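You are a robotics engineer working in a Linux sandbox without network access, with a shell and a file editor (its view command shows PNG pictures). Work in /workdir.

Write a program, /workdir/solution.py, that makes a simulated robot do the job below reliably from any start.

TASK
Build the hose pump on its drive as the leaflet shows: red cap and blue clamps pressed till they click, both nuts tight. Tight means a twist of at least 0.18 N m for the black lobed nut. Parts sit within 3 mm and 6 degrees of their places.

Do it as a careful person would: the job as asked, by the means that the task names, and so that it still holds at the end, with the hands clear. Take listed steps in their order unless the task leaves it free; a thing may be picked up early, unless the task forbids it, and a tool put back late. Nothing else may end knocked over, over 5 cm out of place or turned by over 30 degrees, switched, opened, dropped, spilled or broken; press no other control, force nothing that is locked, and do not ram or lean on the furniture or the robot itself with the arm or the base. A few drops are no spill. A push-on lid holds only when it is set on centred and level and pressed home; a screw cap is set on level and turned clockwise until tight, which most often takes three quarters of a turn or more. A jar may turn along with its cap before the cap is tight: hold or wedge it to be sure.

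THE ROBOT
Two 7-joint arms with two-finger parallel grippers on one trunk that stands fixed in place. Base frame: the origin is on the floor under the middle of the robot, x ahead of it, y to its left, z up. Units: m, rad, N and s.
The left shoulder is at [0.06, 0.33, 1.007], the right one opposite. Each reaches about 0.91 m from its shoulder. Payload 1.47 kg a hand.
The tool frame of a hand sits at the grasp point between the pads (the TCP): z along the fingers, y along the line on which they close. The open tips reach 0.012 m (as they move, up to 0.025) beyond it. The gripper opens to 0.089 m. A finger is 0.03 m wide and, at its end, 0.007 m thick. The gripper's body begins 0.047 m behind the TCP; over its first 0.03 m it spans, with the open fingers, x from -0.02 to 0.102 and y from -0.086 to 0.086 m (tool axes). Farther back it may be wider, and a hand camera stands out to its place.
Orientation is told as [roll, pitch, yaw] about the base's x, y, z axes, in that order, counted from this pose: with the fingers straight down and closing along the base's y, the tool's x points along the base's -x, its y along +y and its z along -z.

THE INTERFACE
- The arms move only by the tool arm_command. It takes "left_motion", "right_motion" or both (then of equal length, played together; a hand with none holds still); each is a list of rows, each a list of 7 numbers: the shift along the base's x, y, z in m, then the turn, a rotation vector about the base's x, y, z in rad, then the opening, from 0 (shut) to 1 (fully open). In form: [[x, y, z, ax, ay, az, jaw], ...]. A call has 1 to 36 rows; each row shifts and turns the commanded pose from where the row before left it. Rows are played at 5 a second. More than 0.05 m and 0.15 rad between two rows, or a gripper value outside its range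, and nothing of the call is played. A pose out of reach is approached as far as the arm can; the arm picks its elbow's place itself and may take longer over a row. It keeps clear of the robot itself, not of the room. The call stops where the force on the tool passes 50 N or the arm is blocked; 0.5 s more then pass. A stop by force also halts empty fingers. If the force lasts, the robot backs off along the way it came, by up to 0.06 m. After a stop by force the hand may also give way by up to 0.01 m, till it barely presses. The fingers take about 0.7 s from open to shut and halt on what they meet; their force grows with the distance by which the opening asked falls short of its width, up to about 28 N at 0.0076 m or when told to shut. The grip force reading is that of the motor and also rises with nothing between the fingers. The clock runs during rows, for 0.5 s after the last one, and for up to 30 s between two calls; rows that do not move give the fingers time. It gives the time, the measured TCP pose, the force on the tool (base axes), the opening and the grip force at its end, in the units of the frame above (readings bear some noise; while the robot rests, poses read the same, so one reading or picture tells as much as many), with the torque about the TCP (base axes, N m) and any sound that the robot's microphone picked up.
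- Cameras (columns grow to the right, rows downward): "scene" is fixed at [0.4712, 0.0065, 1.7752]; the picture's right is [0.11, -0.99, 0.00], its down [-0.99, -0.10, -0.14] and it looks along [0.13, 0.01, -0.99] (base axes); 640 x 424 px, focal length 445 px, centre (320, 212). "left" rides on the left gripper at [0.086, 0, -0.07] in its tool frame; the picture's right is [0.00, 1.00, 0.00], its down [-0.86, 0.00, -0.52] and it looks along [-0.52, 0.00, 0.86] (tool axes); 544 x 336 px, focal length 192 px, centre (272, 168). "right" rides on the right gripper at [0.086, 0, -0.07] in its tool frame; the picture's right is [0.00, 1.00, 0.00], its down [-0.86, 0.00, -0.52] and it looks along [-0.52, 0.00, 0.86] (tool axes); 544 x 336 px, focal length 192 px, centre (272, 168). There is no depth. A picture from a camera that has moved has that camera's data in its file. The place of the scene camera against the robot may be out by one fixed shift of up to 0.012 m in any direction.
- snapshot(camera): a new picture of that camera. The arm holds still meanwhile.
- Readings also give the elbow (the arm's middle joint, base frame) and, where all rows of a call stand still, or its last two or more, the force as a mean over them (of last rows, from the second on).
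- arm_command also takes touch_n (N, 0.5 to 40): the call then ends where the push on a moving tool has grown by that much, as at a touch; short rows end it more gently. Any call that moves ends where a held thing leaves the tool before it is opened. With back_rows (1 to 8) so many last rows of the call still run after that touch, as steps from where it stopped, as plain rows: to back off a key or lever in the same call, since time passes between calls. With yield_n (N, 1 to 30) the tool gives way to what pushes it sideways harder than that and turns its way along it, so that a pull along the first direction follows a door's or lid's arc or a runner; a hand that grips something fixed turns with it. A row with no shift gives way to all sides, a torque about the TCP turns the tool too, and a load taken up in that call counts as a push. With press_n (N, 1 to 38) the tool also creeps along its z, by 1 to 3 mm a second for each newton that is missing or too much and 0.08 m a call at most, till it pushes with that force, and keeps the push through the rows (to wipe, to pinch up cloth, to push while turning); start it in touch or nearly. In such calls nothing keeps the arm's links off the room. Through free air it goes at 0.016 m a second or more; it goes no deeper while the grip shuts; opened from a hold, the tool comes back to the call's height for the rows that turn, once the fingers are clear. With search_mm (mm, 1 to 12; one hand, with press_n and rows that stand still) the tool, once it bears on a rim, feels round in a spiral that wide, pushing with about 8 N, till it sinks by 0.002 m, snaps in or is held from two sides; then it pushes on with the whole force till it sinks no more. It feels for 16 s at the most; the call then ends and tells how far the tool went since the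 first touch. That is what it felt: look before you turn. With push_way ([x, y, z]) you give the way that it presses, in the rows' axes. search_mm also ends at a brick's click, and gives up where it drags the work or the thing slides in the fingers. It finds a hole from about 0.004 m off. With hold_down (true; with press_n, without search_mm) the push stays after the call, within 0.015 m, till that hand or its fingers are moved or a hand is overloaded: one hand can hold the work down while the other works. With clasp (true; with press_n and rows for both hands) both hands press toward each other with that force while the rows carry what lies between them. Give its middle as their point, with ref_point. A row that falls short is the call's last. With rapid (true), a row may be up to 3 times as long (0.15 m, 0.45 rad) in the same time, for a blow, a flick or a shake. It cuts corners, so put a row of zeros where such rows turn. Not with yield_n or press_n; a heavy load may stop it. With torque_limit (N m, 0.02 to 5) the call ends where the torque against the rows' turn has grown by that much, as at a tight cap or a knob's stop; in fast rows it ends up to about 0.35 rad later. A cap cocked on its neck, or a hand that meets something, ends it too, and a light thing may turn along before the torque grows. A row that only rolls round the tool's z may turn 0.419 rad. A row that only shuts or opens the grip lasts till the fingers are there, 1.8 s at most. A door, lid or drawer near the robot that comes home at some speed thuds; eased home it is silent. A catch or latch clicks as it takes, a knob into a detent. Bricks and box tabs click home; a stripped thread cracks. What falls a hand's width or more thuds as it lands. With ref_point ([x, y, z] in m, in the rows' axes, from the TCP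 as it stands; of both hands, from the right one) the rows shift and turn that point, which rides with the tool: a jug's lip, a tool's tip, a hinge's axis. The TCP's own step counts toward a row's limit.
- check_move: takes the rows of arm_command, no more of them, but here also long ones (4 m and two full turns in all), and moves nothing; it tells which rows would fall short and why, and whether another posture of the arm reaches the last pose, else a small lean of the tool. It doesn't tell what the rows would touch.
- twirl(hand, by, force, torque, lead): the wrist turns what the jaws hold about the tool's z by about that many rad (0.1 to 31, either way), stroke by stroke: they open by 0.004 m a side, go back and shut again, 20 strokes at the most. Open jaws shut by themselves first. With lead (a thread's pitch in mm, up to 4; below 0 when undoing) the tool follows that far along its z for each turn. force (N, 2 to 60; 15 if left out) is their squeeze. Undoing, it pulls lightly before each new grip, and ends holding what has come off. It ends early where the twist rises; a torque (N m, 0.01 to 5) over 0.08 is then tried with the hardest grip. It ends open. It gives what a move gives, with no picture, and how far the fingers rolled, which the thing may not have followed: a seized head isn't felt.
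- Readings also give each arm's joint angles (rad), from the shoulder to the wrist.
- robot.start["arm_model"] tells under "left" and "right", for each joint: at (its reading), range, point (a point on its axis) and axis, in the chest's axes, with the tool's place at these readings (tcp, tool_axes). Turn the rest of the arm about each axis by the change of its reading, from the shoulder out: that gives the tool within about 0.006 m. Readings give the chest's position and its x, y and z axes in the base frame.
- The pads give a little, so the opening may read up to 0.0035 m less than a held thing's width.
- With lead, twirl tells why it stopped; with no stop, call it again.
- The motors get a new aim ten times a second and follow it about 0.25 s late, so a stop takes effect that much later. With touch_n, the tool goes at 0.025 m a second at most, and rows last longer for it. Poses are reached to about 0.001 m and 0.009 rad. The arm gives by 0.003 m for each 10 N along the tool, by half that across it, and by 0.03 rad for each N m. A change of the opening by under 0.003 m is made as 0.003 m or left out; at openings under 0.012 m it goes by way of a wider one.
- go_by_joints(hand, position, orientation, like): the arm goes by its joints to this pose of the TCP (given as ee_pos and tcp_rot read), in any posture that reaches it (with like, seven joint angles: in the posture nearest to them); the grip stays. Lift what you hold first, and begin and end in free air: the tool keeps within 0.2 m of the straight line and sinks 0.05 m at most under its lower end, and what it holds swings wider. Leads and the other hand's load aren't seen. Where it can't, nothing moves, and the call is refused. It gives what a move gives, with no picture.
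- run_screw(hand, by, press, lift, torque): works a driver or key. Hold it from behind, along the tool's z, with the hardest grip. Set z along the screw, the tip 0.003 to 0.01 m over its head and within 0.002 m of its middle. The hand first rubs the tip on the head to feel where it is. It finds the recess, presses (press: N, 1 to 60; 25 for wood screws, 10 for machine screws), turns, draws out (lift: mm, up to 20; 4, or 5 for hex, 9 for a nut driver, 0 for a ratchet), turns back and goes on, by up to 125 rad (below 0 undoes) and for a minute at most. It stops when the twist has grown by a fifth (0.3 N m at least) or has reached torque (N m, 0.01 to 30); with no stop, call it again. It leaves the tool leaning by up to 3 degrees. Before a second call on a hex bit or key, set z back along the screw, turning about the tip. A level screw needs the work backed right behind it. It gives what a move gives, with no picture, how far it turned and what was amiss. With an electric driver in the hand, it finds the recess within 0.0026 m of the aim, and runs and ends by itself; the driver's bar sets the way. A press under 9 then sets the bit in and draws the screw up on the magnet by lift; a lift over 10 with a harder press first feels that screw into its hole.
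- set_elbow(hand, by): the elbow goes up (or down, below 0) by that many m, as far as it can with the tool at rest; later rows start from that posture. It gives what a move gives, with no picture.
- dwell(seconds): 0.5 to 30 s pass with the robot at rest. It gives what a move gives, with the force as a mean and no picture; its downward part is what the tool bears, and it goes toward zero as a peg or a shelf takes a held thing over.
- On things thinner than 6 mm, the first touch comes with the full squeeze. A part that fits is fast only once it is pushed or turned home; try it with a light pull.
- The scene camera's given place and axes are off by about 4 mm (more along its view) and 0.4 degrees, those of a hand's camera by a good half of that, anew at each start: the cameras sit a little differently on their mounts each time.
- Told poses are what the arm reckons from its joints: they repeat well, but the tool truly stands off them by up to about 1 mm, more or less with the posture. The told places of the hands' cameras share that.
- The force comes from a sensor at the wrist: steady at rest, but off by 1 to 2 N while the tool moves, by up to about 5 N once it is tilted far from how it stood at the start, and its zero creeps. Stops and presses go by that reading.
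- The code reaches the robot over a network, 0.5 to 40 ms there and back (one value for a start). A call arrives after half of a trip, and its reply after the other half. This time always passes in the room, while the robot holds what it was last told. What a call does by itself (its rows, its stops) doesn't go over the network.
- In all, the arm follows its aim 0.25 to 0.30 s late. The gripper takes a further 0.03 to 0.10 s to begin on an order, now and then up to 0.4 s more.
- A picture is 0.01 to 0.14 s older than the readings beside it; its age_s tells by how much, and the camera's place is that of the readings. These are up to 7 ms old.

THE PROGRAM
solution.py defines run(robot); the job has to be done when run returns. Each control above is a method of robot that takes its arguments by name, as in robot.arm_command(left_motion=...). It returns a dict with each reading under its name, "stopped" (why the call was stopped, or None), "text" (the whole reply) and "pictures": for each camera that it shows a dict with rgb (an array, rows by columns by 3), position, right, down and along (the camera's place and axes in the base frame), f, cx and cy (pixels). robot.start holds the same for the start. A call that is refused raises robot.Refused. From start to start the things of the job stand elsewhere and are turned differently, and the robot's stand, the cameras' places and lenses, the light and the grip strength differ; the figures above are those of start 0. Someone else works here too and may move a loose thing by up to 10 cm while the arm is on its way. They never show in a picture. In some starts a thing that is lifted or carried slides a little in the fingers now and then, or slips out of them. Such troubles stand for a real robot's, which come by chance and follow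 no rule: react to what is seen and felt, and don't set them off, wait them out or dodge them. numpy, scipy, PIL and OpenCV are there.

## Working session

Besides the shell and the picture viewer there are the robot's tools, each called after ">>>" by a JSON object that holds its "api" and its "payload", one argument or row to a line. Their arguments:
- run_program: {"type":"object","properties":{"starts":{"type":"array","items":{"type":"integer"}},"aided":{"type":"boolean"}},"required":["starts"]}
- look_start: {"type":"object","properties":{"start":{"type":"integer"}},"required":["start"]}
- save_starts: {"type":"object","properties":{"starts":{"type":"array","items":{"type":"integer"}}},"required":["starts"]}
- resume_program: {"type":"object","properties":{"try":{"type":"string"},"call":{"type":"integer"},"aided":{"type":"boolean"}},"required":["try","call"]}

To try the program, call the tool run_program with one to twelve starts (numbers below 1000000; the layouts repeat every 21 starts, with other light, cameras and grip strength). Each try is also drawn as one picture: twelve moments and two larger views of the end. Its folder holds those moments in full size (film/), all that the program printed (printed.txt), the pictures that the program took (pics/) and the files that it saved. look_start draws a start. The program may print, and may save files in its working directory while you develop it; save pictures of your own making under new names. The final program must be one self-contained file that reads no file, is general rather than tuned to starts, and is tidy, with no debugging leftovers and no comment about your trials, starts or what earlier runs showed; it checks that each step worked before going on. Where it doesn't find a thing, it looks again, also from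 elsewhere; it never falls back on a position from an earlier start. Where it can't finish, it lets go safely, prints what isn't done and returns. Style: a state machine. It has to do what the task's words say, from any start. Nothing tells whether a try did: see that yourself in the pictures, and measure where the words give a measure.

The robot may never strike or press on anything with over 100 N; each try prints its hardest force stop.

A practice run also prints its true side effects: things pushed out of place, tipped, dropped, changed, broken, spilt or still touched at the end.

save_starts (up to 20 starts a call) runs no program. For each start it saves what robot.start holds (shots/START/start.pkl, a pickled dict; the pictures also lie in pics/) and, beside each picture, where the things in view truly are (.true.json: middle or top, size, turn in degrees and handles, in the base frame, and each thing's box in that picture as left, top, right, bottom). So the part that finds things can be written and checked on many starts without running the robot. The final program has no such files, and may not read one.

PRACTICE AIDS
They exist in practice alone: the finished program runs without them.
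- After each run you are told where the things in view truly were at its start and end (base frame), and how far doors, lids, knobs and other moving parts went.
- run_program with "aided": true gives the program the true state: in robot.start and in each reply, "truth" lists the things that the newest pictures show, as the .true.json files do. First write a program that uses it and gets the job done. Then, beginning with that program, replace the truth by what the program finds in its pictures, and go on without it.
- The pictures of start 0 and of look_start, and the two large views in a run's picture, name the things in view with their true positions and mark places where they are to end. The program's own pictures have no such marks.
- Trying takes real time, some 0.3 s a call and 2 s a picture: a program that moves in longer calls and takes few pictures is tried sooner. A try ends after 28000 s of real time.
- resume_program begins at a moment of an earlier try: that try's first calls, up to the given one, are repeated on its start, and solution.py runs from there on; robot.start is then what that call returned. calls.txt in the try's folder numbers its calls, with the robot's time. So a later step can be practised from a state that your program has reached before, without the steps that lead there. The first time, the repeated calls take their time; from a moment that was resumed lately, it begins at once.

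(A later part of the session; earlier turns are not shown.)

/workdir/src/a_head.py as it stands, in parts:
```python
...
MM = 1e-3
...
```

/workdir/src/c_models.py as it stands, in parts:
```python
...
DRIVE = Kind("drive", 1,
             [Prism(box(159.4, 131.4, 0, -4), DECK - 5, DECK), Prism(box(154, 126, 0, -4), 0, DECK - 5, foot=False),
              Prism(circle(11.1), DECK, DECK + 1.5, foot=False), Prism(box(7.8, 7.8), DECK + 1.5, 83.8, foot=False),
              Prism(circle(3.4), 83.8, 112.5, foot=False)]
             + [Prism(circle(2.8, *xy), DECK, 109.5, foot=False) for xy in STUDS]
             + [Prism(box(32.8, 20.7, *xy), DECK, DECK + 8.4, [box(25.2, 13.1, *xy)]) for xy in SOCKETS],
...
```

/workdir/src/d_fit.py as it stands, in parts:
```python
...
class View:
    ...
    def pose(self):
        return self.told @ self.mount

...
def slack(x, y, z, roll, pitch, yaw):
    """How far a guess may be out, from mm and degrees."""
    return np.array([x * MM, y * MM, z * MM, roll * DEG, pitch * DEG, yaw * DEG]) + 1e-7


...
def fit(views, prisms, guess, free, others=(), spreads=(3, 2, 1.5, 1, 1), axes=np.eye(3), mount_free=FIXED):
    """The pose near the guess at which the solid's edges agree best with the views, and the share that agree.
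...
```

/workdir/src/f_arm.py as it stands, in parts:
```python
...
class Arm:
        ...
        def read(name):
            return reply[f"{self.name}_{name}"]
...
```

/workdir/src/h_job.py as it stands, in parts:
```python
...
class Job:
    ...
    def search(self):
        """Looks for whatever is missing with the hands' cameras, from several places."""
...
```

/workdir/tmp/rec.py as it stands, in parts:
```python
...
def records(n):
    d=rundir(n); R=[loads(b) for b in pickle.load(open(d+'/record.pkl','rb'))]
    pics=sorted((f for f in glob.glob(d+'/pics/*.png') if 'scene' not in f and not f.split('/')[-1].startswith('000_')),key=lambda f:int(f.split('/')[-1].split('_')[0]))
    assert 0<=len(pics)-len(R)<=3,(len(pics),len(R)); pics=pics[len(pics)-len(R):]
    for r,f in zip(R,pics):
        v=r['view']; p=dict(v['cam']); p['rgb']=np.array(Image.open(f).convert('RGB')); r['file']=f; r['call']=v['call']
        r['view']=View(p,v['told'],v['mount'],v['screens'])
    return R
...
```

```bash
cd /workdir; cat > tmp/t19.py <<'EOF'
import re,sys,glob,numpy as np
num=lambda s:np.array([float(x) for x in re.findall(r'-?\d+\.?\d*',s)])
n=0
for f in sorted(sum((glob.glob(f'/workdir/runs/{int(a):03d}_*/log.txt')+glob.glob(f'/workdir/runs/{int(a):03d}_*/printed.txt') for a in sys.argv[1:]),[])):
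    kind=None; first=True
    for l in open(f):
        m=re.search(r'approach (\w+)',l)
        if m: kind=m[1]; first=True
        if 'slipped' in l and l.startswith('Setback') and f.endswith('log.txt'): print(f[14:30],kind,l[:60].strip())
        if l.startswith('      hold'):
            m=re.search(r'TRUE(\[.*?\]) tilt (\d+)',l); n+=1
            if m and (first and (np.abs(num(m[1])).max()>2.4 or 4<int(m[2])<86) or 'SLID' in l): print(f[14:30],kind,l.strip()[:130])
            first=False
print(n)
EOF
python tmp/t19.py 18 19 20 21 | cut -c1-170
```

```text
020_start0/print track hold [-0.68  0.38  0.07] free [[-0.7   0.42  0.11] [ 0.07  0.52 -0.1 ]]0.44 TRUE[-10.6   1.8  -0.2] tilt 1
020_start0/print cover hold [-0.14  0.16  0.02] free [[-0.15  0.18  0.  ] [ 0.96 -0.36  0.15]]0.66 TRUE[-7.8 -5.2 -5. ] tilt 0
020_start4/print cap hold [-0.78  0.18 -0.  ] free [[-0.78  0.12  0.41] [ 0.1  4.8 -0. ]]0.52 TRUE[-0.3  0.9 -2.7] tilt 0
020_start4/print track hold [-0.08  0.15  0.27] free [[-0.15  0.25 -0.12] [ 0.68 -0.08  0.11]]0.63 TRUE[-2.5  0.5 -0.3] tilt 0
021_start100/log roller hold SLID [ 0.8   0.08 -1.7 ] [ 0.1   1.72 -0.06] TRUE[ 0.  -0.5 -0.8] tilt 1
021_start100/log cover hold SLID [ 0.74 -0.91 -1.67] [-0.73 -0.3  -0.21] TRUE[-6.1  9.3 -2.3] tilt 0
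021_start101/log roller hold SLID [-3.29  0.16  4.38] [-0.36  5.23  0.45] TRUE[ 0.6  0.5 -0.6] tilt 0
021_start101/log plate hold SLID [-1.82 -0.13  0.69] [-0.07  0.31 -0.  ] TRUE[-1.7  0.   1. ] tilt 0
021_start101/log plate hold SLID [-1.22 -0.15  0.84] [ 0.01 -1.07 -0.02] TRUE[-1.  -0.   0.3] tilt 1
021_start101/log plate hold SLID [-1.62 -0.11  0.98] [0.16 0.63 0.14] TRUE[-0.7 -0.1  1. ] tilt 0
021_start102/log rotor hold SLID [0.3  0.17 1.48] [ 0.17 -0.48  2.44] TRUE[ 0.4 -0.4  1.1] tilt 0
021_start102/log clamp hold SLID [-1.32 -0.04  0.72] [ 0.2  -4.69 -0.31] TRUE[-1.2  0.4 -0.4] tilt 3
021_start102/log cover hold  [ 0.17 -0.21  0.68] [-0.1  -0.84 -0.14] TRUE[10.4  1.7  3. ] tilt 0
021_start102/log cover hold SLID [-0.16  0.25  4.  ] [ 0.07 -0.31 -0.75] TRUE[ 1.2 -1.5  4.8] tilt 1
021_start102/log nut hold SLID [-2.8   0.17 -1.76] [-0.23 -0.17  0.56] TRUE[-0.2 -0.6 -4.3] tilt 0
021_start103/log plate hold SLID [ 0.94  0.27 -1.69] [-0.28  0.16 -0.07] TRUE[ 0.4 -1.1 -0.5] tilt 0
021_start103/log cap hold SLID [-6.17  0.71  4.88] [-0.33  3.26 -1.46] TRUE[ 1.8  0.  -0.2] tilt 0
021_start103/log cap hold SLID [-2.15  0.39  3.75] [ 0.16  4.63 -0.  ] TRUE[-0.1 -0.8 -0.7] tilt 0
021_start103/log clamp hold SLID [0.06 0.2  1.45] [ 0.18 -3.13 -0.27] TRUE[-0.3  0.6  1.9] tilt 1
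021_start103/log clamp hold SLID [-0.58  0.37  2.18] [0.5  1.01 0.54] TRUE[-1.3 -0.5 -0. ] tilt 0
021_start103/log track hold SLID [0.27 0.42 1.56] [0.33 0.06 0.33] TRUE[4.  0.3 0. ] tilt 1
021_start103/log cover hold  [0.12 0.06 0.77] [-0.27 -0.21  0.08] TRUE[ 2.9 -3.4 -0.4] tilt 0
021_start103/log nut hold SLID [-1.82  0.19  3.15] [ 0.01  0.65 -0.22] TRUE[-0.1 -0.9 -0.7] tilt 0
021_start103/log nut Setback: the part slipped out of the fingers.
021_start103/log nut hold SLID [0.01 0.3  1.43] [0.73 2.55 0.89] TRUE[0.6 0.6 2.5] tilt 1
021_start103/log nut hold SLID [-1.2   0.27  2.56] [0.29 0.38 0.18] TRUE[ 0.1 -0.9 -1.3] tilt 0
021_start103/log nut hold  [-0.  0. -0.] [0. 0. 0.] TRUE[ 0.2  0.2 -5.3] tilt 90
021_start103/log nut hold SLID [ 0.89  0.79 -2.53] [  0.4  -20.2    1.93] TRUE[-1.4  1.7 -4.7] tilt 90
021_start104/log clamp hold SLID [ 1.77  0.06 -1.23] [ 0.19 -4.14 -0.7 ] TRUE[-0.4  0.2  0.2] tilt 0
021_start104/log track hold  [ 0.11  0.03 -0.13] [-0.05 -0.18 -0.05] TRUE[-8.5 -0.4  0.4] tilt 1
021_start104/log cover hold SLID [ 0.62 -0.31 -2.94] [ 0.04 -0.08  0.16] TRUE[-2.   0.5 -1.2] tilt 0
021_start104/log cover hold  [ 0.38  0.08 -0.87] [ 0.48 -0.77 -0.19] TRUE[ 5.3  5.5 -0.6] tilt 0
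021_start104/log nut hold SLID [ 6.79  0.04 -6.47] [ -0.08 -18.81   0.5 ] TRUE[-1.5 -0.  -0.9] tilt 1
021_start104/log nut hold SLID [ 0.44  0.24 -1.62] [0.39 2.13 0.81] TRUE[ 1.2 -0.  -1.2] tilt 1
021_start105/log plate hold SLID [ 0.5  -0.13 -0.13] [-0.5  -0.62 -6.24] TRUE[ 1.  -0.3  0.5] tilt 1
021_start105/log plate hold SLID [ 0.49 -0.09  0.05] [-0.27 -0.92 -6.2 ] TRUE[ 0.9 -0.2  0.4] tilt 2
021_start105/log plate hold SLID [ 0.32 -0.09  0.09] [-0.64 -1.55 -6.27] TRUE[1.2 0.1 0.2] tilt 2
021_start105/log plate hold SLID [ 0.53 -0.13 -0.23] [-0.6  -0.88 -6.31] TRUE[ 1.5 -0.3 -0.3] tilt 2
021_start105/log plate hold SLID [ 0.52 -0.17 -0.4 ] [-0.78 -1.37 -6.35] TRUE[ 1.7 -0.4 -0.4] tilt 2
021_start105/log plate hold SLID [-0.76  0.03  0.34] [-0.01 -0.65 -4.06] TRUE[0.1 0.  0.2] tilt 1
021_start106/log cap hold SLID [-0.49 -0.09  1.11] [-0.07  5.95  0.01] TRUE[ 0.   0.8 -0.5] tilt 0
021_start106/log cover hold  [-0.82 -0.3   0.23] [-0.22  0.54 -0.07] TRUE[-0.5 11.3 -0.7] tilt 0
021_start107/log roller hold SLID [-0.18  0.14 -2.62] [ 0.46  1.03 -0.02] TRUE[ 0.  -0.5 -1.4] tilt 0
021_start107/log roller hold SLID [ 2.27  0.17 -2.77] [-0.07  1.7   0.05] TRUE[ 1.9 -0.9 -1.2] tilt 0
021_start107/log plate hold SLID [-0.47  0.4  -1.82] [ 0.28  0.16 -0.2 ] TRUE[-0.3 -0.8 -0.6] tilt 0
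021_start107/log cap hold SLID [-1.09  0.01 -0.12] [-0.27  6.68  0.17] TRUE[ 0.3 -0.3 -0.7] tilt 0
021_start107/log clamp hold SLID [-0.53  0.02  1.9 ] [ 0.12 -3.94 -1.37] TRUE[ 0.3 -0.7  0.2] tilt 1
021_start107/log clamp hold SLID [-0.48  0.33 -1.88] [ 0.18 -0.77 -0.98] TRUE[-0.9 -0.8 -0.7] tilt 1
021_start107/log track hold SLID [ 0.15  0.06 -1.67] [-0.17 -0.17 -0.52] TRUE[-0.2 -0.9  0.2] tilt 0
021_start107/log cover hold SLID [-1.24  0.42  1.35] [-0.65  2.94  2.44] TRUE[-1.1  0.4  0.3] tilt 3
021_start107/log cover hold SLID [-0.48 -0.14  3.84] [-0.27 -0.12 -0.75] TRUE[1.  0.1 3.8] tilt 1
021_start107/log cover hold SLID [ 0.69 -0.14  0.77] [-0.64 -1.22  0.51] TRUE[ 1.   0.1 -0.3] tilt 1
021_start107/log nut hold SLID [-0.68  0.25  2.1 ] [0.17 1.   0.59] TRUE[ 0.1 -0.7 -0.1] tilt 0
021_start107/log nut hold SLID [ 1.21  0.29 -2.51] [0.37 3.39 0.55] TRUE[ 0.7 -0.6 -0.8] tilt 0
021_start108/log rotor hold SLID [ 0.37  0.17 -1.61] [ 0.44 -0.53 -0.03] TRUE[-0.7  1.5  0.6] tilt 1
021_start108/log roller hold SLID [-1.42 -0.1  -2.03] [ 0.04  1.28 -0.51] TRUE[-1.7 -0.7 -0.9] tilt 0
021_start108/log roller hold SLID [-0.33  0.16 -2.07] [ 0.46  0.64 -0.06] TRUE[-0.   0.8  0.4] tilt 0
021_start108/log roller hold SLID [-0.05  0.02 -1.96] [0.14 2.9  0.27] TRUE[-0.1  1.1 -0.4] tilt 0
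021_start108/log roller hold SLID [-0.37  0.06 -2.29] [0.29 0.88 0.24] TRUE[-1.1  0.1 -0.6] tilt 0
021_start108/log roller hold SLID [ 0.53 -0.05 -3.91] [ 0.19  1.45 -0.07] TRUE[ 0.1  1.3 -0.4] tilt 1
021_start108/log plate hold SLID [-0.02  0.09 -3.05] [0.01 0.17 0.04] TRUE[-0.2  1.4 -0.9] tilt 0
021_start108/log cap hold SLID [-1.65  0.05 -0.74] [ 0.15  6.28 -0.17] TRUE[-0.5  1.2 -0.8] tilt 0
021_start108/log clamp hold SLID [ 0.78 -0.23 -1.58] [-0.13 -4.84 -1.53] TRUE[-0.1  0.  -0.8] tilt 1
021_start108/log track hold SLID [ 0.12  0.01 -2.04] [ 0.02 -0.05 -0.09] TRUE[3.3 0.  0.2] tilt 0
021_start108/log cover hold  [ 0.38  0.7  -0.97] [ 0.34 -0.02  0.59] TRUE[6.9 1.  0.4] tilt 0
021_start108/log cover hold SLID [ 0.33 -0.03 -2.12] [-0.53 -0.78  0.43] TRUE[ 2.2 -2.4 -0.9] tilt 1
021_start108/log nut hold SLID [-1.78  0.08 -1.06] [ 0.37 -0.01  0.68] TRUE[-0.2  1.1 -0. ] tilt 0
021_start108/log nut hold SLID [-2.09  0.07 -0.69] [ 0.11 -0.55  0.16] TRUE[-0.1  0.9 -0.5] tilt 0
021_start108/log nut hold SLID [-1.9   0.07 -0.85] [ 0.08 -0.05  0.66] TRUE[0.2 0.8 0.3] tilt 0
021_start108/log nut hold SLID [-1.9   0.07 -0.8 ] [ 0.02 -0.12  0.98] TRUE[-0.   0.7 -0.5] tilt 1
021_start108/log nut hold SLID [-1.66  0.1  -0.88] [-0.14  0.04  0.58] TRUE[0.4 0.9 0.3] tilt 1
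021_start108/log nut hold SLID [-1.71  0.07 -1.02] [0.04 0.06 0.49] TRUE[ 0.4  0.9 -0.1] tilt 1
021_start109/log rotor hold SLID [-0.2   0.21  2.35] [-0.05  0.07  0.11] TRUE[ 0.8  0.3 -0.1] tilt 0
021_start109/log roller hold SLID [-0.96  0.26  1.78] [-0.49  0.49  0.02] TRUE[ 0.4  0.4 -0.3] tilt 0
021_start109/log roller hold SLID [-1.91  0.09  0.93] [ 0.08  0.29 -0.2 ] TRUE[-0.   0.9 -2.4] tilt 0
021_start109/log cap hold SLID [-0.98  0.08  2.92] [0.04 4.93 0.1 ] TRUE[ 0.1 -0.6  0.1] tilt 0
021_start109/log cover hold  [-0.25 -0.    0.48] [-0.04 -0.74  0.14] TRUE[-6.3  0.1 -3.3] tilt 0
021_start109/log cover hold  [0.13 0.04 0.66] [ 0.13 -0.17 -0.39] TRUE[ 0.8  3.  -1.2] tilt 0
021_start109/log nut hold SLID [-2.1   0.06  2.92] [-0.2   0.56  0.16] TRUE[ 0.8 -0.2  0.1] tilt 0
021_start110/log roller hold SLID [-0.71 -0.01  2.91] [-0.13  0.23  0.1 ] TRUE[-0.1 -0.3  0.2] tilt 0
021_start110/log roller hold SLID [ 0.75  0.52 -1.66] [0.19 2.07 0.07] TRUE[-0.8 -0.4 -0.6] tilt 0
021_start110/log roller hold SLID [-1.04 -0.06  2.38] [ 0.31 -0.86  0.8 ] TRUE[ 0.   0.1 -0.8] tilt 0
021_start110/log roller hold SLID [ 0.98  0.13 -2.18] [0.35 1.   0.07] TRUE[ 0.2 -0.5  0.1] tilt 0
021_start110/log plate hold SLID [ 0.87  0.18 -2.35] [-0.14 -0.38  0.16] TRUE[-0.3 -0.8 -0.4] tilt 0
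021_start110/log cap hold SLID [-0.18  0.04  2.37] [-0.11  4.58 -0.05] TRUE[-0.3 -0.3 -0.9] tilt 0
021_start110/log cap hold SLID [-1.8   0.18  0.65] [-0.18  6.07  0.14] TRUE[-0.5 -0.5 -0.8] tilt 0
021_start110/log cover hold  [-0.57  0.04  1.08] [0.29 0.21 0.14] TRUE[ 0.8  5.2 -0.7] tilt 0
021_start110/log nut hold SLID [-0.35  0.02  2.91] [0.19 1.   0.27] TRUE[-0.1 -0.  -0. ] tilt 0
021_start111/log plate hold SLID [ 1.    0.13 -2.66] [0.04 0.14 0.12] TRUE[-0.1  0.1 -0.3] tilt 0
021_start111/log track hold SLID [ 2.5  -0.42 -0.28] [ 0.69 -0.19 -2.04] TRUE[ 4.8 -4.2  1.9] tilt 0
021_start111/log track hold SLID [-0.44  0.19  2.41] [-0.16 -3.37 -0.13] TRUE[-0.  -0.2  2.6] tilt 4
021_start111/log cover hold SLID [-0.45  0.37  1.64] [-0.05 -1.49  3.6 ] TRUE[10.8  0.5  1.3] tilt 2
021_start111/log nut hold SLID [-1.27  0.13 -0.77] [-0.3   1.35  9.79] TRUE[-0.3  0.8 -1.1] tilt 0
775
```

```bash
cd /workdir; for s in $(seq 100 111); do echo -n "$s "; grep -h " mount " runs/021_start$s/log.txt | tr '\n' ' '; echo; done; cat > tmp/t20.py <<'EOF'
exec(open('/workdir/tmp/rec.py').read())
np.set_printoptions(precision=2,suppress=True,linewidth=200)
for s in map(int,sys.argv[1:]):
    R=records((21,s)); row=[]; last=-9
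    for r in R:
        if r['arm']=='left' and r['state'] in('align','measure_drive') and r['call']>last+12:
            d=[t for t in r['things'] if t.kind is DRIVE][0]; last=r['call']
            p,q=fit([r['view']],*d.solid,slack(4,4,5,0,0,4),[t.solid for t in r['things'] if t is not d],(3,2,1.5,1,1,1))
            row.append(f"{r['call']}{r['state'][0]}:{(p.t[2]-d.pose.t[2])/MM:.1f}(f{r['view'].f:.0f},age{r['view'].picture.get('age_s',0):.2f})" if len(row)<1 else f"{r['call']}{r['state'][0]}:{(p.t[2]-d.pose.t[2])/MM:.1f}")
    print(s,*row)
EOF
python tmp/t20.py 103 107 108 109 110; cat runs/021_start103/pics/007_left.json
```

```text
100       mount [[-1.67  0.29 -4.41] [-0.23 -0.23  0.03]]       mount [[ 0.88  0.35 -0.9 ] [0.07 0.13 0.03]] 
101       mount [[ 1.35 -0.03 -1.61] [-0.14  0.23  0.13]]       mount [[ 0.41  0.97 -1.22] [-0.19  0.03 -0.02]] 
102       mount [[ 3.11 -0.5  -1.91] [-0.03 -0.04 -0.12]]       mount [[-0.04 -0.64 -3.15] [-0.04 -0.01 -0.01]] 
103       mount [[-1.15 -2.99 -3.32] [ 0.11 -0.07  0.02]]       mount [[-0.2  -1.32  0.65] [ 0.24 -0.01 -0.01]] 
104       mount [[-1.17  0.14 -1.15] [-0.08 -0.24 -0.1 ]]       mount [[-0.92 -0.19 -2.46] [-0.03 -0.1  -0.02]] 
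105       mount [[-0.86  1.88 -0.72] [ 0.08 -0.05  0.02]]       mount [[-0.26 -2.36 -2.84] [ 0.19 -0.    0.04]] 
106       mount [[-0.51  0.61 -1.45] [ 0.08 -0.07 -0.01]]       mount [[-0.92  0.88 -0.68] [0.02 0.03 0.04]] 
107       mount [[2.45 1.59 1.83] [ 0.2   0.02 -0.05]]       mount [[1.41 1.95 0.57] [ 0.45 -0.4  -0.28]] 
108       mount [[-0.18 -0.08  1.77] [0.06 0.06 0.09]]       mount [[-2.02  2.55  1.08] [-0.04 -0.03  0.04]] 
109       mount [[ 1.49 -0.04 -1.05] [-0.04 -0.28  0.02]]       mount [[ 0.04 -0.3  -2.58] [-0.02  0.01  0.02]] 
110       mount [[ 1.94 -0.29  0.7 ] [ 0.11 -0.11 -0.07]]       mount [[ 0.61  0.43 -4.27] [-0.14  0.01  0.01]] 
111       mount [[ 0.53  0.78 -0.52] [0.38 0.05 0.01]]       mount [[1.46 0.78 1.26] [-0.23  0.05  0.11]] 
103 5m:-1.4(f192,age0.02) 21m:-0.3 35m:-0.3 48a:-0.1 66a:-0.3 87a:0.2 107a:-0.1 145a:0.2 165a:-0.4 203a:-2.3 260a:0.0 317a:-2.3 343a:-2.6 380a:-2.2 400a:-2.6 417m:-0.3 445a:-2.8 467m:0.1 491m:-0.2 515m:-0.1 539m:-0.2 563m:-0.3 587m:-0.1 611m:-0.2 635m:0.2 669m:-0.2 683m:0.4 718a:-0.3 739m:-0.1
107 5m:2.0(f192,age0.02) 21m:-3.4 35m:0.5 48a:0.5 66a:0.4 86a:0.7 107a:0.4 127a:0.7 147a:0.4 167a:0.4 209a:0.3 246a:0.2 266a:-0.4 303a:-1.8 323a:-1.9 365a:0.2
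108 5m:2.9(f192,age0.03) 32a:1.1 52a:1.2 72a:1.4 106a:1.1 145a:2.1 172m:0.7 185a:1.5 204a:1.1 251a:1.2 288a:1.1 315a:0.8 352a:0.6 373a:1.4 393m:0.6 406a:0.9 425m:1.0 438a:1.1 457m:1.2 470a:1.2 489m:1.0 502a:1.1 521m:1.0 534a:1.1 553m:1.0 566a:1.3 585m:1.0 598a:1.0 617m:0.8 630a:1.2 649m:1.0 662a:1.1 681m:1.0
109 5m:-2.7(f192,age0.03) 21m:-1.8 34a:-1.5 52a:-1.3 72a:-2.3 107a:-1.6 147a:-2.3 168a:-2.5 205a:-2.0 246a:-1.5 280a:-2.1 304a:-1.7 342a:-1.4 362a:-1.3 401a:-1.8
110 5m:0.9(f192,age0.04) 40m:0.1 53a:0.3 71a:0.2 92a:0.2 129a:-0.0 168a:0.3 188a:0.1 225a:-0.1 269a:0.1 315a:-0.2 343a:-0.5 380a:-0.6 400a:0.2 437a:-0.8
{"position": [0.6947, 0.1097, 0.9851], "right": [-0.9792, 0.2029, -0.0042], "down": [0.1714, 0.8382, 0.5178], "along": [0.1086, 0.5062, -0.8555], "f": 192.5, "cx": 272.0, "cy": 168.0, "age_s": 0.019}
```

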